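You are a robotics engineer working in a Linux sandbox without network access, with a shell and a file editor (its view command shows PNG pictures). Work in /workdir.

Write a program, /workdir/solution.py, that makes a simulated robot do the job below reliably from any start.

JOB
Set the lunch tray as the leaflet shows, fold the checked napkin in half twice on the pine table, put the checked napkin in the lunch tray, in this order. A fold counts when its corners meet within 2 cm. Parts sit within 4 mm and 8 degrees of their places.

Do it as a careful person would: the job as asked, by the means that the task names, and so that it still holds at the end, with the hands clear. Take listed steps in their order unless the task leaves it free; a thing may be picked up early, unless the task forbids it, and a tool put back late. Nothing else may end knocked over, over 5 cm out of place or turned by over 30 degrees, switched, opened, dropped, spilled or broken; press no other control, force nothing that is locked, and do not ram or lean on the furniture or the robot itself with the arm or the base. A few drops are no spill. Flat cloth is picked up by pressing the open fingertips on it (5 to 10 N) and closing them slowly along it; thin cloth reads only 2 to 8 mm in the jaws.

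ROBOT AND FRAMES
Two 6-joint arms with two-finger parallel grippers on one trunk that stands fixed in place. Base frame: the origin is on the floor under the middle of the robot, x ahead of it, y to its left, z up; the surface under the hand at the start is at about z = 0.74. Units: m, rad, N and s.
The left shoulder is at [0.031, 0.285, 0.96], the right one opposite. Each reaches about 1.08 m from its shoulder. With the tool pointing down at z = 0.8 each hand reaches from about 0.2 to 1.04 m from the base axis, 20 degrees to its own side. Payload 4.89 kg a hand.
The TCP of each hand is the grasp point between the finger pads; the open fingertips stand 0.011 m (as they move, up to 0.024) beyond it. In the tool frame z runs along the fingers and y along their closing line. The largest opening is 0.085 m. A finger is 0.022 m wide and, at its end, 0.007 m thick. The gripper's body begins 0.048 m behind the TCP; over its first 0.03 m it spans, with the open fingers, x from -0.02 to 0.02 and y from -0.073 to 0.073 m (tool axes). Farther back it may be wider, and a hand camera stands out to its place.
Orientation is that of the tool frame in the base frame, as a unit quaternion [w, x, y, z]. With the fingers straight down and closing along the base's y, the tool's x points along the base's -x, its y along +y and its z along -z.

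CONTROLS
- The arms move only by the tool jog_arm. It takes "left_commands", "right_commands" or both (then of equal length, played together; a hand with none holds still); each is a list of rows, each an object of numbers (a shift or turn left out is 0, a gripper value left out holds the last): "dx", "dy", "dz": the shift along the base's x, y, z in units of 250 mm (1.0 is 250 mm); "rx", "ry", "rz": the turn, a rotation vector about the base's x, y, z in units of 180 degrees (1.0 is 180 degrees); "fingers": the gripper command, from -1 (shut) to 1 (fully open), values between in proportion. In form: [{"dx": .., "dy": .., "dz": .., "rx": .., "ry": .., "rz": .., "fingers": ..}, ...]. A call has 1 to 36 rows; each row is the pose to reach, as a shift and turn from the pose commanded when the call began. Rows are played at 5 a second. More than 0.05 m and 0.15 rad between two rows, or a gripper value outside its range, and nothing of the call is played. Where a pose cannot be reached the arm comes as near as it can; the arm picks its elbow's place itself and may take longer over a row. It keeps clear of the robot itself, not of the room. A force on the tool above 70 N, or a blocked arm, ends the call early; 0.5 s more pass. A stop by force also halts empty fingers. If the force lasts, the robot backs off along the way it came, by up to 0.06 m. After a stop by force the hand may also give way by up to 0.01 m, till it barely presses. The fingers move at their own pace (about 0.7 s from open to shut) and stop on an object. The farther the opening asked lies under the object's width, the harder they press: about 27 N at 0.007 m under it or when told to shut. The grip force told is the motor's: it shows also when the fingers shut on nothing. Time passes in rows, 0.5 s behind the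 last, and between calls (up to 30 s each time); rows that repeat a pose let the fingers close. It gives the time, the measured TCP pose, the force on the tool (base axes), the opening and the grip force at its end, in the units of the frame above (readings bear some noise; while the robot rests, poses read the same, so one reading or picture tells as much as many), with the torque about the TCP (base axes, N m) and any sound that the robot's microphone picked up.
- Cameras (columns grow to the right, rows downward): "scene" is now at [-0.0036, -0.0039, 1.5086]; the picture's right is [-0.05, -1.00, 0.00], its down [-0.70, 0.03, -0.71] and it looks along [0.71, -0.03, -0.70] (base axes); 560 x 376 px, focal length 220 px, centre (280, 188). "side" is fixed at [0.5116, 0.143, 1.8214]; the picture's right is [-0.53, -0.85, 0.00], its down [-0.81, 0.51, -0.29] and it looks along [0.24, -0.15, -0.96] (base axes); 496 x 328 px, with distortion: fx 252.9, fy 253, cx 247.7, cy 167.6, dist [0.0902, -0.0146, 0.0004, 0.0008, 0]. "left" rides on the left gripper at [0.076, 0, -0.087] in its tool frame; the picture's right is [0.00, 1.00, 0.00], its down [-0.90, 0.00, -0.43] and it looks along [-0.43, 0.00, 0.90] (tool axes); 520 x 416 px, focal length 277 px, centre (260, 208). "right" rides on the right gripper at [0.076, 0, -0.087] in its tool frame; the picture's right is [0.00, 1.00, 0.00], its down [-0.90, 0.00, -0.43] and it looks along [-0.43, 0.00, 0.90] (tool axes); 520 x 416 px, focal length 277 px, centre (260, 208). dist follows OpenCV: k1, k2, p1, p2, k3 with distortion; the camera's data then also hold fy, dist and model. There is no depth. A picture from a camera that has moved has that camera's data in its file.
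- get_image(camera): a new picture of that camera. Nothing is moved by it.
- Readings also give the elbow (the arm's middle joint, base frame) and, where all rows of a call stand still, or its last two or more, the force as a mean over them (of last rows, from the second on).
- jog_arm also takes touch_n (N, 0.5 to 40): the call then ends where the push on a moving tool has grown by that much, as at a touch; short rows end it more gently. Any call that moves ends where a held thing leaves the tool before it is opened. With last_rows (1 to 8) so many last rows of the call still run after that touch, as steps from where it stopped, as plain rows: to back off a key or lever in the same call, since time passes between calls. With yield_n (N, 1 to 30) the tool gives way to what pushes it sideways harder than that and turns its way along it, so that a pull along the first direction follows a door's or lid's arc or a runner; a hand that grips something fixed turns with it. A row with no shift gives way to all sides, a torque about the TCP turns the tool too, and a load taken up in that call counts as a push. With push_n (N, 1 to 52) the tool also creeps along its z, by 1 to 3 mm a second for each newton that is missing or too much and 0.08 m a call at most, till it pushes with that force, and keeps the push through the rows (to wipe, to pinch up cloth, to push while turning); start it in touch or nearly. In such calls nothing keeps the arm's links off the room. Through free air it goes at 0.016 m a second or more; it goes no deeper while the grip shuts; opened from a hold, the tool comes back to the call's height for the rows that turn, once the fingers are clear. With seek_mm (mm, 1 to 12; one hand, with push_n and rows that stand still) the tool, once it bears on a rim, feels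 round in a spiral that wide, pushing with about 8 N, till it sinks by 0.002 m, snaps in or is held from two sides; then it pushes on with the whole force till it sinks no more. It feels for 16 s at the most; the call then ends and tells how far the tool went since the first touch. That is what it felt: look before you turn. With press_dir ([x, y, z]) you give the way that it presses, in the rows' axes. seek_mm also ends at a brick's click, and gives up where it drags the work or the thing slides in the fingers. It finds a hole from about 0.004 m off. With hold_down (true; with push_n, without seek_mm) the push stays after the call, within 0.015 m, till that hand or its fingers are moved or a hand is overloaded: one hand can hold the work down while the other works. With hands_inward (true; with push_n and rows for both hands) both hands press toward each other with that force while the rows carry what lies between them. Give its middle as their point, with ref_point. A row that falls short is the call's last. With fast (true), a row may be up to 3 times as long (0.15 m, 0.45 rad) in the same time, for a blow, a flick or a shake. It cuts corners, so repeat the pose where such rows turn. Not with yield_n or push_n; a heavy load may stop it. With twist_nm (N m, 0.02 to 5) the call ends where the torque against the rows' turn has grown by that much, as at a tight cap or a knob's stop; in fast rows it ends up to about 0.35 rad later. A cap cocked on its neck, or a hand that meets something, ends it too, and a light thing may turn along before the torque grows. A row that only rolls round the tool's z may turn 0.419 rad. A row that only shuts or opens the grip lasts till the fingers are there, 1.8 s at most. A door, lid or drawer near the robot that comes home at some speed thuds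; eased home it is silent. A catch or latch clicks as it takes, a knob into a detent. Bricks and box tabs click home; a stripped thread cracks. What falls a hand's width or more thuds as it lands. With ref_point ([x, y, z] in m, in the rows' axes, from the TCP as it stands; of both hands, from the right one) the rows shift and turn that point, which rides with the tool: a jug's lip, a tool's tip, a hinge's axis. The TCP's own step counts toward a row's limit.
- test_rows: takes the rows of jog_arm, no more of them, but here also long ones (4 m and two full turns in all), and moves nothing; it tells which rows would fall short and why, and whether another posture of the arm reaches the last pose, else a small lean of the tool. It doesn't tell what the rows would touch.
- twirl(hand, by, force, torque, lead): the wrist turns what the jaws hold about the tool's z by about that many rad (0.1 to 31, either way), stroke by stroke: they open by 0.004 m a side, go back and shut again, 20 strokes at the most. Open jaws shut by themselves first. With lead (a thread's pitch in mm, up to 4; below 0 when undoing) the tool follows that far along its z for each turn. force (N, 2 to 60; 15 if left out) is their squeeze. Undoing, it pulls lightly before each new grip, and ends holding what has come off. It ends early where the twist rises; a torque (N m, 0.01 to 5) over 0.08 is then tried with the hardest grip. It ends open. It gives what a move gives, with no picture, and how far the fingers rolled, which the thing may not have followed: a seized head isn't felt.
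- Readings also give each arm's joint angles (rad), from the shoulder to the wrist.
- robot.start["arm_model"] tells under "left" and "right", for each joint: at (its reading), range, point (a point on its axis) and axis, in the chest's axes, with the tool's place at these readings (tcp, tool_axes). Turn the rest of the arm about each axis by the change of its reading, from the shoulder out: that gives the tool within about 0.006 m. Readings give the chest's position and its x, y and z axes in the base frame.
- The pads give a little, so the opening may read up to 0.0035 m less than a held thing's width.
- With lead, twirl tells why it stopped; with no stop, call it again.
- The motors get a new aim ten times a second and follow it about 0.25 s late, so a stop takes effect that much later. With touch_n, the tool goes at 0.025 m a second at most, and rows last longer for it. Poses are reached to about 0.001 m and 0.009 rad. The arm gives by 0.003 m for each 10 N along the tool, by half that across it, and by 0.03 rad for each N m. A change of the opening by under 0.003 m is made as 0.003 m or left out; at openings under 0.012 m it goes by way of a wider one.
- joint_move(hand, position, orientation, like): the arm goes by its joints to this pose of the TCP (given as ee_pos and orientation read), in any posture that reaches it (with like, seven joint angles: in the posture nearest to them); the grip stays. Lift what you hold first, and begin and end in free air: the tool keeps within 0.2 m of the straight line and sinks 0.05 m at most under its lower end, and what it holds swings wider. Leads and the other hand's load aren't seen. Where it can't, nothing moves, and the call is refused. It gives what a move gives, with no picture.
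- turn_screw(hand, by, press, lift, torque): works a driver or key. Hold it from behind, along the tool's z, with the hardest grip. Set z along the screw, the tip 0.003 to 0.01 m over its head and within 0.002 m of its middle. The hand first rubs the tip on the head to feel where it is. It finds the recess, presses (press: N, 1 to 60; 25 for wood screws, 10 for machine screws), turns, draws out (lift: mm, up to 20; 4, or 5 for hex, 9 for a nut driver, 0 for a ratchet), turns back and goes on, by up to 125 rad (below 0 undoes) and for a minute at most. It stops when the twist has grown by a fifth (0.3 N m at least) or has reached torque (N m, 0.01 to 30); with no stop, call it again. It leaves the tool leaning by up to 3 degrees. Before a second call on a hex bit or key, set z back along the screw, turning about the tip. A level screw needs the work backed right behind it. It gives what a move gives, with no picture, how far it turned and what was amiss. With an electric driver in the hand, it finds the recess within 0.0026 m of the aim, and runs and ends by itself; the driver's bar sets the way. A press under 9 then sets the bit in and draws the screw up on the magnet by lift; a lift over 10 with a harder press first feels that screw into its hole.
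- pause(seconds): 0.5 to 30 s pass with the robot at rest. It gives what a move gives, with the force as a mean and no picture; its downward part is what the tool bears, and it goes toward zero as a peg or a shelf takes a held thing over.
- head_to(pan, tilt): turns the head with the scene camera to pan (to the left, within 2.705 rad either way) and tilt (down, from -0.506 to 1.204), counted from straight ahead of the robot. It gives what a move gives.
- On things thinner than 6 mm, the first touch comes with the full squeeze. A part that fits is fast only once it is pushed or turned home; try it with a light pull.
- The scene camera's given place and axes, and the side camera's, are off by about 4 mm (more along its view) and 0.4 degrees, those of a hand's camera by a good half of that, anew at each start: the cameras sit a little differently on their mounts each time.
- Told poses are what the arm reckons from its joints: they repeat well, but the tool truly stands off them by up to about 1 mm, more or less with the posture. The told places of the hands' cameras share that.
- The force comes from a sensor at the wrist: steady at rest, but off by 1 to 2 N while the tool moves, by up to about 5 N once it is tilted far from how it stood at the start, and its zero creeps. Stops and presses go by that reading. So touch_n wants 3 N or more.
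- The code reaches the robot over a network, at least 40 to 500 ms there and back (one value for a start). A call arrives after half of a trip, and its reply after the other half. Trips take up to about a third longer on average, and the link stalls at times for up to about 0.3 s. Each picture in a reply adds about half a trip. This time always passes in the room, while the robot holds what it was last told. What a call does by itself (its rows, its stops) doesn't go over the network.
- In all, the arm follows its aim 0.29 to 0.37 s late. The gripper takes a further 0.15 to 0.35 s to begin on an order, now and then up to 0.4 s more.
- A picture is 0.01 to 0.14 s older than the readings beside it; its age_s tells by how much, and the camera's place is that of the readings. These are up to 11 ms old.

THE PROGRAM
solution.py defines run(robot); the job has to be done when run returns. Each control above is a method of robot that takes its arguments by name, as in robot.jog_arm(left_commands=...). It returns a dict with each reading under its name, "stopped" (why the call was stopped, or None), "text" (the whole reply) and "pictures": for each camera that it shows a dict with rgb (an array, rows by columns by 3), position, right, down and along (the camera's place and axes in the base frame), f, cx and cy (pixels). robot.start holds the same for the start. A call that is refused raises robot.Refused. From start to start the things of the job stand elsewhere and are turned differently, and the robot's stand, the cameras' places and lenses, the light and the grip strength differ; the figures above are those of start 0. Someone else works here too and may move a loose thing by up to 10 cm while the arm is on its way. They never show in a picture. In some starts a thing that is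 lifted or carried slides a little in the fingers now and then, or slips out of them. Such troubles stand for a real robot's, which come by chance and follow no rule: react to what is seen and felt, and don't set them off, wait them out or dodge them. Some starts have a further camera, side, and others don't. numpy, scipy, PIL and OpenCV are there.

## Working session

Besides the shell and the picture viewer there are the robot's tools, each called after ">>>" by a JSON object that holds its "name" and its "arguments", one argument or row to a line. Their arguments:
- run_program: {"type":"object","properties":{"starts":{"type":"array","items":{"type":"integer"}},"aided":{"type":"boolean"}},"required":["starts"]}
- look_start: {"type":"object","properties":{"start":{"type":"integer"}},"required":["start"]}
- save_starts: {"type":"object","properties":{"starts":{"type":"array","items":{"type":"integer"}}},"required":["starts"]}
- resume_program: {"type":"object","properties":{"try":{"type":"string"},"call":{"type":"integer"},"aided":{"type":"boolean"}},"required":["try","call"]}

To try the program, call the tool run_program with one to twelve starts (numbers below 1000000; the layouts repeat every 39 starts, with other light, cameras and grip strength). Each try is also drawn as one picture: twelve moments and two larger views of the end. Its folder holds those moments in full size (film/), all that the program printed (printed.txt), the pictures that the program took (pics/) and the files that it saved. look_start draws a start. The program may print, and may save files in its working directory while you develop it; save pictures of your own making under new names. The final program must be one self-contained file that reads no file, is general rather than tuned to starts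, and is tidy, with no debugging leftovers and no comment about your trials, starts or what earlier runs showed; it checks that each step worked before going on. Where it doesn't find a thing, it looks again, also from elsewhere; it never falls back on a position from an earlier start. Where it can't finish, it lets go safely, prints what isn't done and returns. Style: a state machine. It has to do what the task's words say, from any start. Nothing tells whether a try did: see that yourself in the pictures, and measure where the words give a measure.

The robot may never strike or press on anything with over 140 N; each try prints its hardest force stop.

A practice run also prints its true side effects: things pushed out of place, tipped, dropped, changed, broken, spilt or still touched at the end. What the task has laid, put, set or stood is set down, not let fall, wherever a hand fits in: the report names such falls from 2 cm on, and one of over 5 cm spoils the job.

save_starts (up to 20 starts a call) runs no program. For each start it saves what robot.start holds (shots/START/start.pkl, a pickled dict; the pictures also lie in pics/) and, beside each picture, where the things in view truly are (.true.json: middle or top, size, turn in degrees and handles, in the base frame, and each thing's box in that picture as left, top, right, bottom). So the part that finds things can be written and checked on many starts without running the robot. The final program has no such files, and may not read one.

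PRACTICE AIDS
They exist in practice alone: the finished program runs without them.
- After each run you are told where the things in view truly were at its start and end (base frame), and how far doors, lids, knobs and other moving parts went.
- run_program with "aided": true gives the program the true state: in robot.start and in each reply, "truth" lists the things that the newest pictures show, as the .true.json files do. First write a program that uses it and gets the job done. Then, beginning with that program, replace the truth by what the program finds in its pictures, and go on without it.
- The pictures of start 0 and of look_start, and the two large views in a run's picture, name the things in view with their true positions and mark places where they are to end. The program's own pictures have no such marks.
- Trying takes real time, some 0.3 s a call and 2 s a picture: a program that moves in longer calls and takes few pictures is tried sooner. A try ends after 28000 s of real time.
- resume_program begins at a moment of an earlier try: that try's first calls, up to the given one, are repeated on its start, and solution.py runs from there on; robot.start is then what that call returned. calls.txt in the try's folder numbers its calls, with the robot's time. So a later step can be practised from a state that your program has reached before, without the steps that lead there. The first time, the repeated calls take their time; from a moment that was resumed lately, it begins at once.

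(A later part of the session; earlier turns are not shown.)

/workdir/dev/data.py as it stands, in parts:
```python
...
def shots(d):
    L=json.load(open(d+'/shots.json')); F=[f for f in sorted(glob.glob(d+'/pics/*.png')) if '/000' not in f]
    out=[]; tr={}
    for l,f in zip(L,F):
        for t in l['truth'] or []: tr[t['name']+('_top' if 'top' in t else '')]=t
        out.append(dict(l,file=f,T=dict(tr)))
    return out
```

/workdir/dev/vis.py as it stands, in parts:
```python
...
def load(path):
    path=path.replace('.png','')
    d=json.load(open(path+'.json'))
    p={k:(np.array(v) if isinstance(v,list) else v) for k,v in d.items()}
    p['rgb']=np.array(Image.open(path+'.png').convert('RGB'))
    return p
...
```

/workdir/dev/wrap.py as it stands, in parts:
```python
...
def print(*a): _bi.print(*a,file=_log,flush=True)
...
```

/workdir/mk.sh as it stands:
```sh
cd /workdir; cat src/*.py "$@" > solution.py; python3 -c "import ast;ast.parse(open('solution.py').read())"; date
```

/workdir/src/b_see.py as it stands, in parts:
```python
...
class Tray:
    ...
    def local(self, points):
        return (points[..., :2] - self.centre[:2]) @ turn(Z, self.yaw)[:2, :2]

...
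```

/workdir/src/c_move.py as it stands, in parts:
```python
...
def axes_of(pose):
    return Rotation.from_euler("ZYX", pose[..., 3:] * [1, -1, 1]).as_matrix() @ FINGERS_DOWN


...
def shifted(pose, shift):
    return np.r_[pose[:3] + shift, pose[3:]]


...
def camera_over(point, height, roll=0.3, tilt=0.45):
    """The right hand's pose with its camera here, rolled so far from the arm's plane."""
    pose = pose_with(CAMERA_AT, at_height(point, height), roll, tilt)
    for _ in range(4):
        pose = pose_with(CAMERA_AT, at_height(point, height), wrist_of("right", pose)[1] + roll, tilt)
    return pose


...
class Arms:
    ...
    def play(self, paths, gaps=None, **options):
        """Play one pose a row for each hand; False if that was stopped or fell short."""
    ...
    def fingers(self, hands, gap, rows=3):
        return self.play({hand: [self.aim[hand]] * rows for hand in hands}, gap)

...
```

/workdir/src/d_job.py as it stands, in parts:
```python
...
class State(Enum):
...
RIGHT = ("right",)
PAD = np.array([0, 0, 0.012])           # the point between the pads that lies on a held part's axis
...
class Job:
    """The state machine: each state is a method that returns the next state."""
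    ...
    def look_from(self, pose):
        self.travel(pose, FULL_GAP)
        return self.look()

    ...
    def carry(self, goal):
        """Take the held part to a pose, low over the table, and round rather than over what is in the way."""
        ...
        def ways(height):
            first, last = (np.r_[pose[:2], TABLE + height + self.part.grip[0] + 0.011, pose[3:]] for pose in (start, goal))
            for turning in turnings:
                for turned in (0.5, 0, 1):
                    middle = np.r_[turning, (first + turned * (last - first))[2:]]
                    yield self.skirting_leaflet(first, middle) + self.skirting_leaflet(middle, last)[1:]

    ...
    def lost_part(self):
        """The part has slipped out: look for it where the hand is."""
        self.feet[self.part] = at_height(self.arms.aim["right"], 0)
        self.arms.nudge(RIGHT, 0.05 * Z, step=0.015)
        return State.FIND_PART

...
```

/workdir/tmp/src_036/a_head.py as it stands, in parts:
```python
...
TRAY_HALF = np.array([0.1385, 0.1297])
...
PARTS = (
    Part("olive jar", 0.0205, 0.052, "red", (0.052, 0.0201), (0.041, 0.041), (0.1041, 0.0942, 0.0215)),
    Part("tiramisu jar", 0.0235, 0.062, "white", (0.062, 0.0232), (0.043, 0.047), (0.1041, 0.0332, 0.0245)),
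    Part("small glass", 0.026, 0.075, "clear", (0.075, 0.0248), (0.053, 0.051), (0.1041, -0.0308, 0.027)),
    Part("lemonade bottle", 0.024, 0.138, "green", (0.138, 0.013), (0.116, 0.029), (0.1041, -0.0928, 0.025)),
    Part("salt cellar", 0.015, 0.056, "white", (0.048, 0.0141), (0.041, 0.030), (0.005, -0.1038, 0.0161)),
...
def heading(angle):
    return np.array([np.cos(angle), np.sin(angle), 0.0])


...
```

```bash
cd /workdir && ls runs | tail -30 | tr '\n' ' '; echo; grep -l "left the tool" runs/*/log.txt | tr '\n' ' '; echo; for f in $(grep -l "left the tool" runs/*/log.txt); do echo == $f; grep -B4 -A1 "left the tool" $f | cut -c1-200; done | head -150
```

```text
036_start2012 037_start16 037_start26 037_start30 037_start9 038_start9 039_start9 040_start9 041_start0 041_start1 041_start12 041_start16 041_start17 041_start26 042_start26 042_start30 042_start8 042_start9 043_start2016 043_start2017 043_start2018 043_start2019 043_start2020 043_start2021 043_start2022 043_start2023 043_start2024 043_start2025 043_start2026 043_start2027 
runs/007_start25/log.txt runs/010_start23/log.txt runs/011_start25/log.txt runs/013_start4/log.txt runs/014_start18/log.txt runs/015_start26/log.txt runs/015_start9/log.txt runs/016_start10/log.txt runs/018_start8/log.txt runs/022_start1040/log.txt runs/034_start2001/log.txt runs/035_start2008/log.txt runs/035_start2009/log.txt runs/043_start2020/log.txt runs/043_start2021/log.txt 
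== runs/007_start25/log.txt
mv r [0.5257 0.1494 0.77  ] -> [0.5257, 0.1489, 0.7703] None t 5.3 F [0.5, -0.2, 0.5] gap 0.0185 0.0 wall 2.2
pinch l [0.5763 0.4416 0.7698] -> [0.5755, 0.4417, 0.7642] None t 7.6 F [-2.0, 0.3, 7.6] gap 0.0 0.8 wall 21.5
pinch r [0.5346 0.1475 0.7703] -> [0.5341, 0.1488, 0.7651] None t 7.6 F [-1.7, 0.6, 7.5] gap 0.0 28.2 wall 21.5
  NAP [[0.57, 0.456, 0.74], [0.523, 0.138, 0.741], [0.832, 0.086, 0.741], [0.877, 0.406, 0.741]] top 0.745 open 1.0 {}
mv l [0.5755 0.4417 0.7942] -> [0.5752, 0.4413, 0.7882] stopped in row 3 (left hand): the held thing left the tool; the commanded pose is now the measured one t 9.2 F [0.1, -0.1, -0.5] gap 0.0 0.0 wal
mv r [0.5341 0.1488 0.7951] -> [0.5342, 0.1476, 0.7894] stopped in row 3 (left hand): the held thing left the tool; the commanded pose is now the measured one t 9.2 F [0.5, -0.1, -0.1] gap 0.0 29.1 wa
mv l [0.397  0.3829 0.8   ] -> [0.3972, 0.3826, 0.8001] None t 11.6 F [0.4, 0.0, -0.5] gap 0.0 0.1 wall 3.8
== runs/010_start23/log.txt
mv l [0.5392 0.2271 0.889 ] -> [0.5394, 0.227, 0.8889] None t 34.0 F [0.0, 1.0, -0.2] gap 0.0347 0.0 wall 3.8
mv l [0.5392 0.2271 0.774 ] -> [0.5388, 0.2269, 0.7738] None t 35.5 F [0.1, 0.5, -0.7] gap 0.0347 0.1 wall 1.5
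pinch l [0.5388 0.2269 0.7738] -> [0.5384, 0.2276, 0.7663] None t 45.0 F [-1.5, 0.1, 8.6] gap 0.0007 43.4 wall 34.2
  NAP [[0.509, 0.222, 0.748], [0.702, 0.054, 0.747], [0.796, 0.036, 0.741], [0.73, 0.353, 0.741]] top 0.769 open 0.64 {}
arc l [0.5905 0.1098 0.875 ] -> [0.5804, 0.1309, 0.8577] stopped in row 8 (left hand): the held thing left the tool; the commanded pose is now the measured one t 48.3 F [0.1, 0.3, -0.1] gap 0.0 35.5 w
  NAP [[0.494, 0.182, 0.745], [0.702, 0.054, 0.748], [0.796, 0.036, 0.741], [0.726, 0.352, 0.741]] top 0.768 open 0.64 {}
== runs/011_start25/log.txt
mv l [0.697 0.272 0.865] -> [0.6968, 0.2723, 0.8647] None t 3.7 F [0.2, 0.6, -0.5] gap 0.022 0.0 wall 3.8
mv l [0.697 0.272 0.77 ] -> [0.6967, 0.2721, 0.7706] None t 5.1 F [0.3, 0.2, 0.2] gap 0.022 0.0 wall 1.6
pinch l [0.6967 0.2721 0.7706] -> [0.6975, 0.2715, 0.7638] None t 13.2 F [-0.8, 0.0, 6.9] gap 0.0 28.7 wall 38.2
  NAP [[0.562, 0.454, 0.741], [0.518, 0.142, 0.741], [0.829, 0.088, 0.741], [0.877, 0.402, 0.741]] top 0.749 open 1.0 {}
lift l [0.6975 0.2715 0.9338] -> [0.6972, 0.2715, 0.8082] stopped in row 3 (left hand): the held thing left the tool; the commanded pose is now the measured one t 14.8 F [-0.3, -0.1, -1.2] gap 0.0 28.
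  NAP [[0.562, 0.456, 0.741], [0.517, 0.141, 0.741], [0.829, 0.088, 0.741], [0.877, 0.403, 0.741]] top 0.748 open 1.0 {}
== runs/013_start4/log.txt
mv l [0.5655 0.1883 0.864 ] -> [0.5649, 0.1891, 0.8637] None t 116.7 F [0.0, 0.0, 0.3] gap 0.0403 0.0 wall 3.6
mv r [0.5655 0.0783 0.864 ] -> [0.5654, 0.0783, 0.864] None t 116.7 F [-0.4, -0.1, -0.4] gap 0.04 0.0 wall 3.6
mv l [0.5655 0.1883 0.776 ] -> [0.566, 0.1875, 0.7914] stopped in row 3 (right hand): the force on the tool passed its limit at 70 N (the readings are from after the stop); the commanded pose is now t
mv r [0.5655 0.0783 0.776 ] -> [0.5751, 0.0798, 0.8154] stopped in row 3 (right hand): the force on the tool passed its limit at 70 N (the readings are from after the stop); the commanded pose is now 
pinch l [0.5855 0.1883 0.776 ] -> [0.5651, 0.1872, 0.792] stopped in row 2 (right hand): the held thing left the tool; the commanded pose is now the measured one t 119.5 F [-0.6, -0.1, 0.3] gap 0.0403
pinch r [0.5855 0.0783 0.776 ] -> [0.5748, 0.0801, 0.8169] stopped in row 2 (right hand): the held thing left the tool; the commanded pose is now the measured one t 119.5 F [-1.0, 0.2, 0.6] gap 0.0419
lift l [0.5855 0.1883 0.984 ] -> [0.5864, 0.1891, 0.9826] None t 122.5 F [-0.1, 0.1, -0.8] gap 0.0 33.3 wall 5.9
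== runs/014_start18/log.txt
mv l [0.6471 0.1522 0.814 ] -> [0.6477, 0.1516, 0.8142] None t 115.8 F [-0.4, -0.1, -0.4] gap 0.0504 0.1 wall 1.7
mv r [0.6777 0.0444 0.814 ] -> [0.678, 0.0443, 0.8142] None t 115.8 F [-0.3, -0.6, -0.2] gap 0.0495 0.0 wall 1.7
mv l [0.6471 0.1522 0.77  ] -> [0.6468, 0.1527, 0.7699] None t 116.9 F [-0.3, -0.5, 0.0] gap 0.0504 0.0 wall 1.2
mv r [0.6777 0.0444 0.77  ] -> [0.6779, 0.0444, 0.7704] None t 116.9 F [-0.1, 0.0, 0.1] gap 0.0495 0.0 wall 1.2
pinch l [0.6471 0.1522 0.77  ] -> [0.6471, 0.1511, 0.7665] stopped in row 21 (left hand): the held thing left the tool; the commanded pose is now the measured one t 127.9 F [-0.3, -0.5, 1.4] gap 0.005
pinch r [0.6777 0.0444 0.77  ] -> [0.6779, 0.045, 0.7664] stopped in row 21 (left hand): the held thing left the tool; the commanded pose is now the measured one t 127.9 F [-0.5, 0.2, 0.3] gap 0.0039 
  NAP [[0.768, 0.225, 0.741], [0.511, 0.15, 0.741], [0.502, 0.129, 0.741], [0.781, 0.204, 0.742]] top 0.768 open 0.46 {}
== runs/015_start26/log.txt
mv l [0.7291 0.1231 0.864 ] -> [0.7288, 0.1232, 0.8638] None t 62.8 F [-0.3, 0.1, 0.2] gap 0.0605 0.1 wall 4.6
mv r [0.7482 0.0148 0.864 ] -> [0.7479, 0.0147, 0.8639] None t 62.8 F [0.0, 0.1, -0.8] gap 0.06 0.1 wall 4.6
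mv l [0.7291 0.1231 0.77  ] -> [0.7295, 0.1233, 0.7704] None t 64.5 F [0.0, 0.1, 1.2] gap 0.0605 0.1 wall 4.1
mv r [0.7482 0.0148 0.77  ] -> [0.7484, 0.0149, 0.7702] None t 64.5 F [-0.2, -0.1, -0.3] gap 0.0595 0.1 wall 4.1
pinch l [0.7291 0.1231 0.77  ] -> [0.7297, 0.1224, 0.7665] stopped in row 9 (right hand): the held thing left the tool; the commanded pose is now the measured one t 68.1 F [0.1, 0.0, 3.2] gap 0.0243 1
pinch r [0.7482 0.0148 0.77  ] -> [0.7479, 0.0152, 0.7641] stopped in row 9 (right hand): the held thing left the tool; the commanded pose is now the measured one t 68.1 F [-0.7, -0.4, 1.5] gap 0.0237
lift l [0.7234 0.1211 0.9433] -> [0.724, 0.1218, 0.9424] None t 71.2 F [0.6, -0.7, -0.4] gap 0.0032 32.9 wall 27.1
== runs/015_start9/log.txt
mv l [0.7249 0.1745 0.864 ] -> [0.7253, 0.1744, 0.8642] None t 64.5 F [-0.2, -0.3, -0.2] gap 0.0504 0.2 wall 4.8
mv r [0.7475 0.0669 0.864 ] -> [0.7476, 0.0666, 0.8637] None t 64.5 F [-0.5, -0.8, -0.8] gap 0.0496 0.1 wall 4.8
mv l [0.7249 0.1745 0.77  ] -> [0.7252, 0.1744, 0.7694] None t 66.1 F [-0.7, -0.4, 0.4] gap 0.0504 0.1 wall 4.5
mv r [0.7475 0.0669 0.77  ] -> [0.7475, 0.0671, 0.7699] None t 66.1 F [-0.4, -0.2, -0.4] gap 0.0496 0.0 wall 4.5
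pinch l [0.7249 0.1745 0.77  ] -> [0.7257, 0.1744, 0.7663] stopped in row 9 (right hand): the held thing left the tool; the commanded pose is now the measured one t 70.2 F [0.1, 0.1, 1.9] gap 0.0188 0
pinch r [0.7475 0.0669 0.77  ] -> [0.748, 0.0672, 0.7642] stopped in row 9 (right hand): the held thing left the tool; the commanded pose is now the measured one t 70.2 F [-0.5, 0.0, 2.6] gap 0.02 0.9
lift l [0.7193 0.1723 0.9433] -> [0.7194, 0.1726, 0.9425] None t 73.2 F [-0.2, -0.5, -0.2] gap 0.0 21.3 wall 12.1
== runs/016_start10/log.txt
mv l [0.7088 0.3196 0.77  ] -> [0.7097, 0.3196, 0.7706] None t 5.0 F [0.1, -0.1, -0.2] gap 0.0452 0.1 wall 1.9
mv r [0.7547 0.0434 0.77  ] -> [0.7553, 0.0435, 0.7694] None t 5.0 F [-0.4, -0.2, 0.6] gap 0.0452 0.2 wall 1.9
pinch l [0.7088 0.3196 0.77  ] -> [0.7092, 0.3192, 0.7654] None t 15.9 F [0.9, -0.5, 6.0] gap 0.0068 2.8 wall 63.3
pinch r [0.7547 0.0434 0.77  ] -> [0.7552, 0.0438, 0.7652] None t 15.9 F [0.9, 1.6, 6.2] gap 0.0084 3.9 wall 63.3
lift l [0.7091 0.3176 0.929 ] -> [0.708, 0.3179, 0.8138] stopped in row 4 (right hand): the held thing left the tool; the commanded pose is now the measured one t 17.1 F [0.3, 0.0, -1.0] gap 0.002 21.
lift r [0.7544 0.0454 0.929 ] -> [0.7539, 0.0451, 0.8131] stopped in row 4 (right hand): the held thing left the tool; the commanded pose is now the measured one t 17.1 F [-0.1, 0.1, -1.0] gap 0.0 18.
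mv l [0.817 0.273 0.929] -> [0.817, 0.2731, 0.9289] None t 19.7 F [-0.3, -0.3, -0.9] gap 0.002 21.2 wall 13.5
== runs/018_start8/log.txt
squeeze l [0.644  0.3466 0.7642] -> [0.6441, 0.3466, 0.7642] None t 112.3 F [-4.6, 0.2, 7.5] gap 0.0015 0.6 wall 10.0
squeeze r [0.6444 0.2385 0.7665] -> [0.6444, 0.2385, 0.7665] None t 112.3 F [-2.7, 0.0, 11.6] gap 0.0076 10.3 wall 10.0
squeeze l [0.6441 0.3466 0.7642] -> [0.6441, 0.3466, 0.7642] None t 113.9 F [-4.7, 0.1, 7.3] gap 0.0015 0.8 wall 12.1
squeeze r [0.6444 0.2385 0.7665] -> [0.6444, 0.2385, 0.7665] None t 113.9 F [-2.9, -0.2, 11.8] gap 0.0076 10.0 wall 12.1
lift3 l [0.8765 0.032  0.9511] -> [0.6672, 0.3465, 0.8373] stopped in row 6 (right hand): the held thing left the tool; the commanded pose is now the measured one t 115.6 F [0.5, -0.2, -0.2] gap 0.0 2
lift3 r [ 0.8765 -0.078   0.9511] -> [0.668, 0.2348, 0.8345] stopped in row 6 (right hand): the held thing left the tool; the commanded pose is now the measured one t 115.6 F [0.2, 0.0, -0.7] gap 0.0 
RESULT crash Refused('row 1 steps farther than a row can; nothing moved') e) for v in dense(V,step)+[V[-1]]],tag)
== runs/022_start1040/log.txt
  #27 picture right
    measure_part [ 0.6367 -0.2026  0.74  ] -0.0001 0.7500
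  #28 t64 r3 [0.6322, -0.2042, 0.7913] F[-0.2, 0.5, -0.1] g0.0405  
STATE SEAT_PART olive jar
  #29 t66 r15 [0.8076, -0.1493, 0.8413] F[-1.0, 0.0, -0.5] g0.0000  STOP stopped in row 10 (right hand): the held thing left the tool; the commanded pose is now th
STATE FIND_PART olive jar
== runs/034_start2001/log.txt
  #29 picture right
    measure_part [ 0.7072 -0.0058  0.74  ] 0.0001 0.8472
  #30 t68 r3 [0.7029, -0.0083, 0.7936] F[-2.2, 0.8, 0.6] g0.0464  
STATE SEAT_PART tiramisu jar
  #31 t70 r15 [0.744, -0.0235, 0.8368] F[-1.8, 0.6, 0.4] g0.0148  STOP stopped in row 5 (right hand): the held thing left the tool; the commanded pose is now the
  #32 t72 r5 [0.7438, -0.0235, 0.887] F[-2.0, 0.5, -0.2] g0.0000  
== runs/035_start2008/log.txt
  #71 picture right
    measure_part [ 0.7531 -0.4053  0.74  ] 0.0001 0.9539
  #72 t126 r3 [0.7478, -0.4053, 0.7922] F[-0.1, -0.1, 0.6] g0.0297  
STATE SEAT_PART salt cellar
  #73 t127 r11 [0.7573, -0.3748, 0.8346] F[-0.2, 0.2, 0.0] g0.0000  STOP stopped in row 5 (right hand): the held thing left the tool; the commanded pose is now the
  #74 t129 r5 [0.7572, -0.3746, 0.8848] F[0.4, -0.2, -0.4] g0.0000  
== runs/035_start2009/log.txt
  #81 picture right
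    measure_part [ 0.7015 -0.3524  0.74  ] -0.0001 0.8749
  #82 t161 r3 [0.6971, -0.3527, 0.7919] F[-0.6, 0.5, -0.3] g0.0288  
STATE SEAT_PART salt cellar
  #83 t164 r11 [0.8246, -0.2688, 0.835] F[-0.2, 0.4, -1.0] g0.0000  STOP stopped in row 10 (right hand): the held thing left the tool; the commanded pose is now th
  #84 t165 r5 [0.8244, -0.269, 0.8846] F[-0.5, 0.2, 0.3] g0.0000  
== runs/043_start2020/log.txt
  #15 picture right
    measure_part [ 0.6941 -0.1893  0.74  ] -0.0005 0.7778
  #16 t36 r3 [0.6896, -0.1913, 0.7918] F[-0.7, 0.6, 0.6] g0.0409  
STATE SEAT_PART olive jar
  #17 t38 r16 [0.8023, -0.1392, 0.835] F[-0.8, 0.9, 0.3] g0.0000  STOP stopped in row 9 (right hand): the held thing left the tool; the commanded pose is now the
  #18 t40 r5 [0.8024, -0.1393, 0.8851] F[-0.7, 0.9, -0.5] g0.0000  
== runs/043_start2021/log.txt
  #15 picture right
    measure_part [ 0.5321 -0.1531  0.74  ] -0.0002 0.7639
  #16 t34 r3 [0.5274, -0.155, 0.792] F[-1.4, 0.5, 0.5] g0.0403  
STATE SEAT_PART olive jar
  #17 t36 r15 [0.5592, -0.1516, 0.8355] F[-2.5, 0.8, 0.4] g0.0000  STOP stopped in row 5 (right hand): the held thing left the tool; the commanded pose is now the
  #18 t37 r5 [0.5592, -0.1516, 0.8852] F[-1.6, 1.1, 0.2] g0.0000  
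```

```bash
cd /workdir && ls runs/043_start2020 runs/043_start2020/pics | head -60; cat dev/resume.py; cat dev/rel.py; cat dev/ed.py; ls dev
```

```text
runs/043_start2020:
calls.txt
film
film.png
kept.pkl
log.txt
pics
printed.txt
shots.json
solution.py

runs/043_start2020/pics:
000_left.json
000_left.png
000_right.json
000_right.png
000_scene.json
000_scene.png
000_side.json
000_side.png
004_right.json
004_right.png
006_right.json
006_right.png
009_right.json
009_right.png
011_right.json
011_right.png
014_right.json
014_right.png
017_right.json
017_right.png
019_right.json
019_right.png
026_right.json
026_right.png
028_right.json
028_right.png
031_right.json
031_right.png
033_right.json
033_right.png
036_right.json
036_right.png
038_right.json
038_right.png
042_right.json
042_right.png
import sys,pickle,base64
K=[k for k in pickle.load(open(sys.argv[1]+'/kept.pkl','rb')) if k['state']==sys.argv[2]][int(sys.argv[3]) if len(sys.argv)>3 else -1]
open('tmp/resume.py','w').write('_RESUME=%r\n'%base64.b64encode(pickle.dumps(K)))
print('call',K['n'])
import sys,re,glob,json,numpy as np
def naps(l): return np.array([list(map(int,t.split())) for t in re.findall(r'\(([-\d ]+)\)',l)])
AB=dict(SURVEY='',NEXT_PART='',FIND_PART='F',PICK_PART='P',SEAT_PART='s',CHECK_PART='c',PUT_BACK='B',FIND_NAPKIN='n',DRAW_NAPKIN='D',FIRST_FOLD='1',SECOND_FOLD='2',CARRY_NAPKIN='C',CHECK_NAPKIN='k',CHECK_TRAY='T',TURN_NAPKIN='U')
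for d in sorted(sum((glob.glob('runs/%s_*'%r) for r in sys.argv[1:]),[])):
    L=open(d+'/log.txt').read().split('\n'); s=''; seq=''; bad=''
    for i,l in enumerate(L):
        m=re.match(r'STATE (\w+) ?(\w*)',l)
        if m: seq+=' ' if m[1]=='NEXT_PART' else AB.get(m[1],'<'+m[1]+'>')
        m=re.match(r'RESULT (FIRST|SECOND|TURN|CARRY)',l)
        if m:
            C=naps(l)
            if m[1]=='FIRST': s+=' F n%d,%d 0-3(%d %d) 1-2(%d %d)'%(C[1,0],C[2,0],*(C[0]-C[3])[:2],*(C[1]-C[2])[:2])
            else: s+=' |%s x%d '%(m[1][0],C[0,0])+''.join('(%d %d)'%tuple((C[k]-C[0])[:2]) for k in (1,2,3))+' z%d =%s'%(C[:,2].max(),l.split()[-1])
        if re.search(r' l11 .* r11 ',l) and seq[-1] in '2C' and float(re.findall(r'g(0\.\d+)',l)[0])<0.018 and 'l11' in l and abs(eval(re.findall(r'l11 (\[[^]]*\])',l)[0])[2]-0.762)<0.008: s+=' g%s'%'/'.join(str(int(x)) for x in re.findall(r'g0\.(\d+)',l))
        if re.search('Stopped:|CRASH|Error',l) or 'STOP' in l and 'touch_n' not in l: bad+='\n      !! '+re.sub(r'F?\[[^]]*\]','',l)[:170]
    print(d[5:].replace('start',''),L[0][5:] if L[0].startswith('TUNE') and len(L[0])>8 else '',seq+('\n    '+s if s else '')+bad)
def sub(f,a,b):
    s=open(f).read(); assert s.count(a)==1,(f,a,s.count(a)); open(f,'w').write(s.replace(a,b))
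A='src/a_head.py'; B='src/b_see.py'; M='src/c_move.py'; D='src/d_job.py'; C='src/e_cloth.py'; F='src/f_run.py'
base0.py
base1.py
cl.py
cl2.py
clothonly.py
data.py
ed.py
exp10.py
exp11.py
exp12.py
exp13.py
exp14.py
exp15.py
exp16.py
exp17.py
exp18.py
exp19.py
exp2.py
exp20.py
exp21.py
exp3.py
exp4.py
exp5.py
exp6.py
exp7.py
exp8.py
exp9.py
flat.py
ids.py
it1.py
it2.py
kin.py
mont.py
pinch.py
r.sh
rel.py
res.sh
resume.py
show.py
t_carry.py
t_edge.py
t_geo.py
t_inp.py
t_meas.py
t_nap.py
t_part.py
t_reach.py
t_sheet.py
t_slide.py
t_still.py
t_tray.py
top.py
vis.py
wrap.py
```

```bash
cd /workdir && cat runs/043_start2020/log.txt | cut -c1-220; cat runs/043_start2020/printed.txt | head -30; cat dev/mont.py; cat dev/t_nap.py | head -30; cat dev/data.py
```

```text
TUNE {}
STATE SURVEY 
  #1 t3 l11 [0.4496, 0.5196, 1.0795] F[-0.1, -0.4, 0.0] g0.0853  
  #2 t5 r6 [0.5956, -0.2446, 1.1527] F[0.1, 0.2, -0.3] g0.0853  
  #3 picture right
    fitted Tray([ 0.8944 -0.1416] 0.0028) 0.9839
    search_tray Tray([ 0.8944 -0.1416] 0.0028)
  #4 t8 r8 [0.7691, -0.1703, 0.9926] F[-0.1, 0.2, 0.7] g0.0853  
  #5 picture right
  #6 t13 r18 [0.8089, -0.2717, 0.9889] F[-1.0, 0.9, 1.1] g0.0853  
  #7 picture right
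  #8 t16 r9 [0.7055, -0.1928, 1.0489] F[-0.3, 1.1, 0.0] g0.0853  
  #9 picture right
  #10 t19 r7 [0.8451, -0.3466, 1.0488] F[-0.8, 1.5, 0.0] g0.0853  
  #11 picture right
    fitted Tray([ 0.8944 -0.1416] 0.0025) 0.9840
    fitted Tray([ 0.895  -0.1422] 0.0014) 0.8158
    fitted Tray([ 0.8974 -0.1456] 0.0008) 0.9279
    fitted Tray([ 0.8962 -0.1474] 0.0006) 0.8535
    fitted Tray([ 0.8949 -0.1474] 0.0013) 0.9516
    calibrate [-0.0016 -0.0011  0.0002 -0.002  -0.0024  0.001 ] Tray([ 0.895  -0.1449] -0.0003)
    near_edge 0.6340
    search_part [ 0.694 -0.19   0.74 ]
    search_part [ 0.696 -0.014  0.74 ]
    search_part [ 0.71  -0.344  0.74 ]
    search_part [ 0.93 -0.33  0.74]
    search_part [ 0.826 -0.32   0.74 ]
    search_part [ 0.796 -0.374  0.74 ]
STATE NEXT_PART 
STATE PICK_PART olive jar
  #12 t30 r11 [0.6884, -0.1914, 0.8312] F[-0.4, 0.9, 0.9] g0.0632  
  #13 picture right
    search_part [ 0.6945 -0.1895  0.74  ]
    measure_part [ 0.6945 -0.1894  0.74  ] 0.0002 0.7222
  #14 t33 r7 [0.6896, -0.1913, 0.7916] F[-0.6, 0.7, 0.2] g0.0632 {'touch_n': 6} 
  #15 picture right
    measure_part [ 0.6941 -0.1893  0.74  ] -0.0005 0.7778
  #16 t36 r3 [0.6896, -0.1913, 0.7918] F[-0.7, 0.6, 0.6] g0.0409  
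STATE SEAT_PART olive jar
  #17 t38 r16 [0.8023, -0.1392, 0.835] F[-0.8, 0.9, 0.3] g0.0000  STOP stopped in row 9 (right hand): the held thing left the tool; the commanded pose is now the
  #18 t40 r5 [0.8024, -0.1393, 0.8851] F[-0.7, 0.9, -0.5] g0.0000  
STATE FIND_PART olive jar
  #19 t42 r6 [0.7154, -0.1525, 1.0288] F[-0.1, 0.8, 0.2] g0.0853  
  #20 picture right
    search_part None
  #21 t45 r6 [0.591, -0.2584, 1.0286] F[-0.1, 0.9, 0.5] g0.0853  
  #22 picture right
    search_part None
  #23 t49 r8 [0.7891, -0.4224, 1.0283] F[-1.0, 1.0, 0.3] g0.0853  
  #24 picture right
    search_part None
  #25 t53 r13 [0.597, -0.0003, 1.0292] F[0.0, 0.6, 0.5] g0.0853  
  #26 picture right
    search_part None
  #27 t57 r7 [0.7729, -0.1338, 1.0279] F[-0.7, 1.3, 0.7] g0.0853  
  #28 picture right
    search_part None
  #29 t62 r12 [0.5202, -0.4935, 1.0289] F[-0.4, 1.3, -0.2] g0.0853  
  #30 picture right
    search_part None
  #31 t68 r19 [0.6602, 0.1762, 1.0278] F[-0.7, 1.1, 1.0] g0.0853  
  #32 picture right
    search_part None
Stopped: the olive jar was not found.  Not done: stand the olive jar in its pocket; stand the tiramisu jar in its pocket; stand the small glass in its pocket; stand the lemonade bottle in its pocket; stand the salt cella
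  #33 t71 l1 [0.4498, 0.5194, 1.0795] F[-0.9, -0.5, 0.2] g0.0853  
  #34 t72 r1 [0.6605, 0.176, 1.028] F[-0.7, 1.0, 1.1] g0.0853  
END
import sys
from PIL import Image
def mont(files,out,cols=3,scale=1.0,crop=None):
    ims=[Image.open(f).convert('RGB') for f in files]
    if crop: ims=[i.crop(crop) for i in ims]
    w=int(max(i.size[0] for i in ims)*scale); h=int(max(i.size[1] for i in ims)*scale)
    W=Image.new('RGB',(w*min(cols,len(ims)),h*((len(ims)+cols-1)//cols)))
    for k,i in enumerate(ims):
        W.paste(i.resize((int(i.size[0]*scale),int(i.size[1]*scale)),Image.BICUBIC),((k%cols)*w,(k//cols)*h))
    W.save(out)
if __name__=='__main__':
    mont(sys.argv[4:],sys.argv[1],int(sys.argv[2]),float(sys.argv[3]))
import sys,glob,time; sys.path.insert(0,'dev')
exec(open('src/a_head.py').read()+open('src/b_see.py').read())
from data import *
from PIL import Image
np.set_printoptions(precision=1,suppress=True,linewidth=200)
def views(d,mount=np.zeros(6)):
    sh=[s for s in shots(d) if s['cam']=='right']; P=[load(s['file']) for s in sh]; pine=pine_colour(P[0])
    return sh,[View(p,s['gap'],pine,mount) for p,s in zip(P,sh)]
def draw(v,o):
    im=v.picture['rgb'].copy()
    if o is not None: cv2.polylines(im,[v.project(o+0.002*Z).round().astype(np.int32)],True,(0,255,255))
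    return im
if __name__=='__main__':
    for d in sorted(glob.glob('runs/022_*')):
        sh,V=views(d); T=search_tray(V[0],PARTS); m,T=calibrate(V[:5],T)
        print(d[-4:],'%.1f'%(1000*(near_edge(V[:5])-sh[3]['T']['pine table_top']['top'][0]+0.355)),(T.centre-np.array(sh[3]['T']['pine table_top']['top'])+[0.098,0.225,0])*1000)
    ims=[]
    for d in sorted(glob.glob('runs/020_*')):
        sh,V=views(d); t=time.time(); o=napkin_outline(V[1]); S=Sheet(o); print((S.corners-sh[1]['T']['checked napkin']['own_corners'])[:,:2].ravel()*1000,S.length,S.width,S.filled,time.time()-t); ims.append(draw(V[1],o))
    Image.fromarray(np.hstack(ims)).save('tmp/a.png')
import json,glob,numpy as np
from vis import load
def shots(d):
    L=json.load(open(d+'/shots.json')); F=[f for f in sorted(glob.glob(d+'/pics/*.png')) if '/000' not in f]
    out=[]; tr={}
    for l,f in zip(L,F):
        for t in l['truth'] or []: tr[t['name']+('_top' if 'top' in t else '')]=t
        out.append(dict(l,file=f,T=dict(tr)))
    return out
```

View /workdir/runs/043_start2020/film.png

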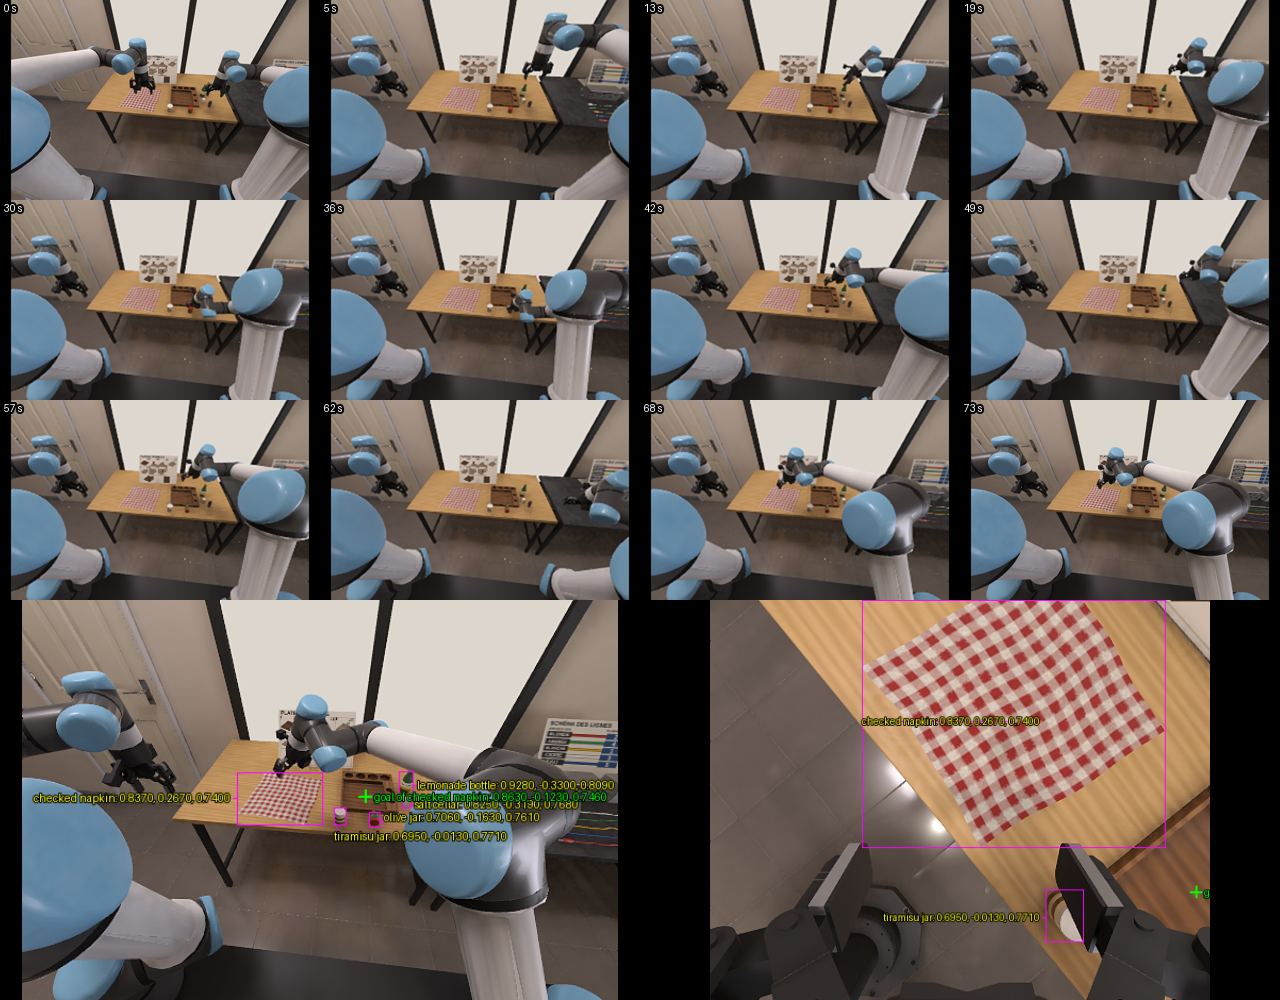

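```bash
cd /workdir && python3 dev/mont.py tmp/a.png 3 1.0 runs/043_start2020/pics/0{17,19,26,28,31,33}_right.png; python3 - <<'E'
import json
L=json.load(open('runs/043_start2020/shots.json'))
for l in L[6:9]:
    for t in l['truth']:
        if 'olive' in t['name']: print(t)
E
```

```text
{'name': 'olive jar', 'centre': [0.694, -0.19, 0.766], 'size': [0.041, 0.041, 0.052], 'yaw': -62.0, 'tilt': 0, 'foot_top_z': [0.74, 0.792]}
{'name': 'olive jar', 'centre': [0.706, -0.163, 0.761], 'size': [0.041, 0.041, 0.052], 'yaw': -90.0, 'tilt': 90, 'foot_top_z': [0.735, 0.786]}
{'name': 'olive jar', 'centre': [0.706, -0.163, 0.761], 'size': [0.041, 0.041, 0.052], 'yaw': -90.0, 'tilt': 90, 'foot_top_z': [0.735, 0.786]}
```

View /workdir/tmp/a.png

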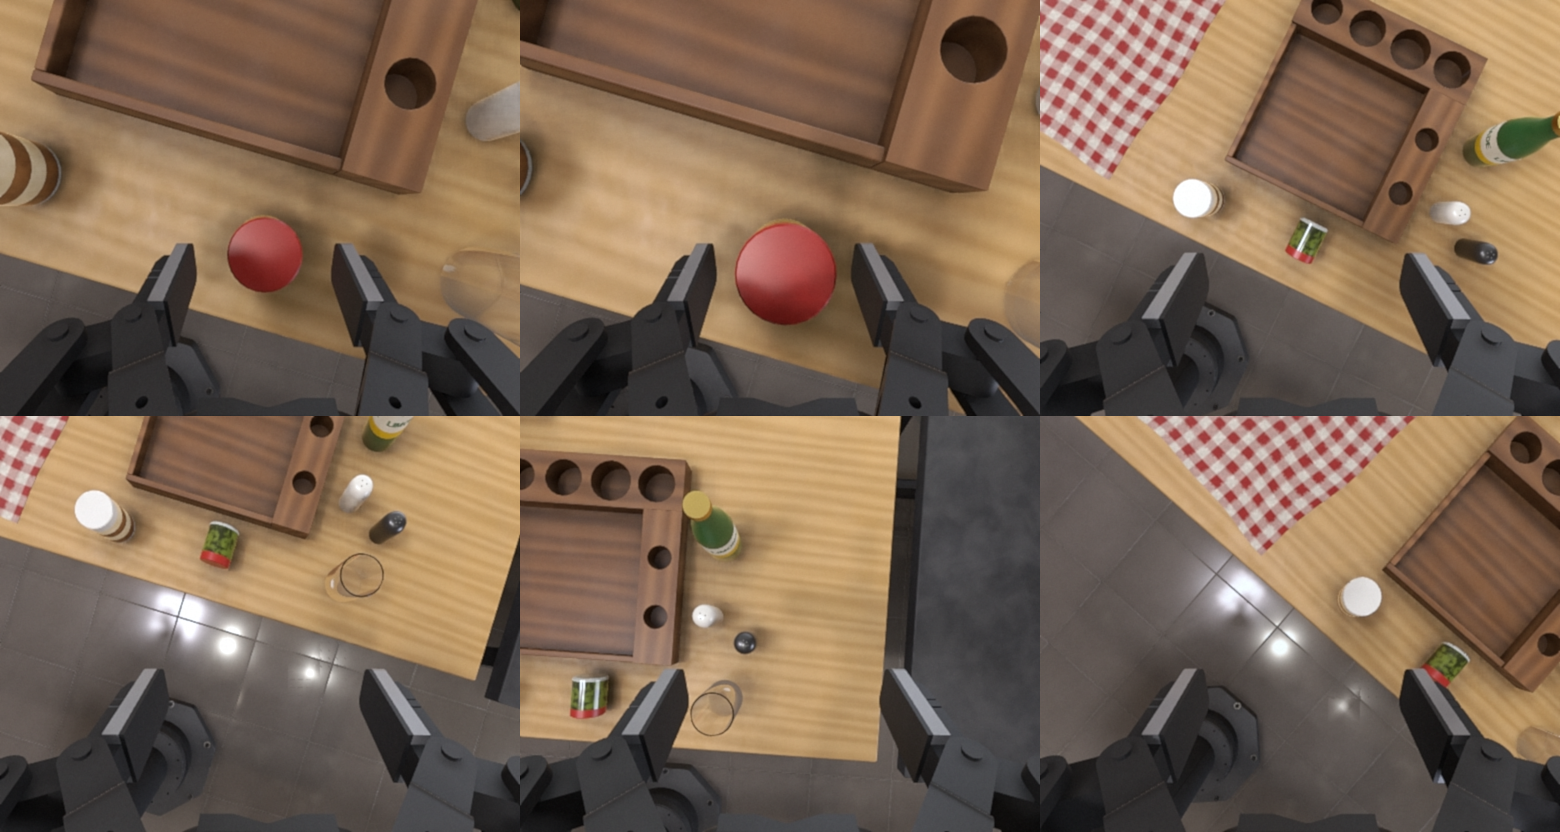

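```bash
cd /workdir && cp -r src tmp/src_043 && cat > dev/drop.py <<'E'

# ---- development: let each part go somewhere along its way, to see how it lands
import random as _rnd
_DROPPED=set()
def _drop_seat(self):
    part=self.part
    if part.name in _DROPPED or not TUNE.get('drop',True): return _seat0(self)
    _DROPPED.add(part.name)
    _rnd.seed(hash((round(self.tray.centre[0],3),PARTS.index(part))))
    got={}
    mv=self.arms.move
    def grab(ways,gap=None,step=0.04,**o):
        got['way']=ways['right']; return True
    self.arms.move=grab; self.carry(shifted(self.seat_pose,-0.055*heading(self.seat_pose[3]))); self.arms.move=mv
    path=[self.arms.aim['right']]
    for g in got['way']:
        a=path[-1]; n=int(max(np.linalg.norm((g-a)[:3])/0.025,np.abs(g-a)[3:].sum()/0.14)+0.999)
        path+=list(np.linspace(a,g,n+1)[1:])
    path=path[1:]
    loc=np.array([self.tray.local(p[:3]+axes_of(p)@PAD) for p in path]); out=(np.abs(loc)-TRAY_HALF).max(axis=1)
    k=int(np.argmax(out<0))
    # the exact crossing, give or take
    t=(out[k-1]-_rnd.uniform(*TUNE.get('off',(-0.014,0.008))))/(out[k-1]-out[k])
    path=path[:k]+[path[k-1]+t*(path[k]-path[k-1])]
    self.arms.play({'right':path+[path[-1]]})
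    self.arms.fingers(RIGHT,part.grip[1]+0.008)
    self.arms.fingers(RIGHT,0.0,rows=1) if False else None
    print('DROPPED',part.name,self.tray.local(self.arms.aim['right']))
    r=self.lost_part()
    if TUNE.get('gather',True):
        last=self.feet[part]
        for point,h in ((last[:2]-[0.06,0],0.4),(last[:2]-[0.04,0],0.3)):
            self.look_from(camera_over(point,h))
        t=TRUTH[part.name]; print('LANDED',part.name,t['centre'],t['tilt'],t['yaw'],self.tray.local(np.array(t['centre'])))
        if t['tilt']>15:
            self.seated.append(part); self.feet.pop(part); self.tray_checked=True
            return State.NEXT_PART
    return r
_seat0=Job.seat_part; Job.seat_part=_drop_seat
def _end(self): return State.DONE
Job.find_napkin=_end; Job.check_tray=_end
E
sh mk.sh dev/wrap.py dev/drop.py
```

```text
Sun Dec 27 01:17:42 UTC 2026
```

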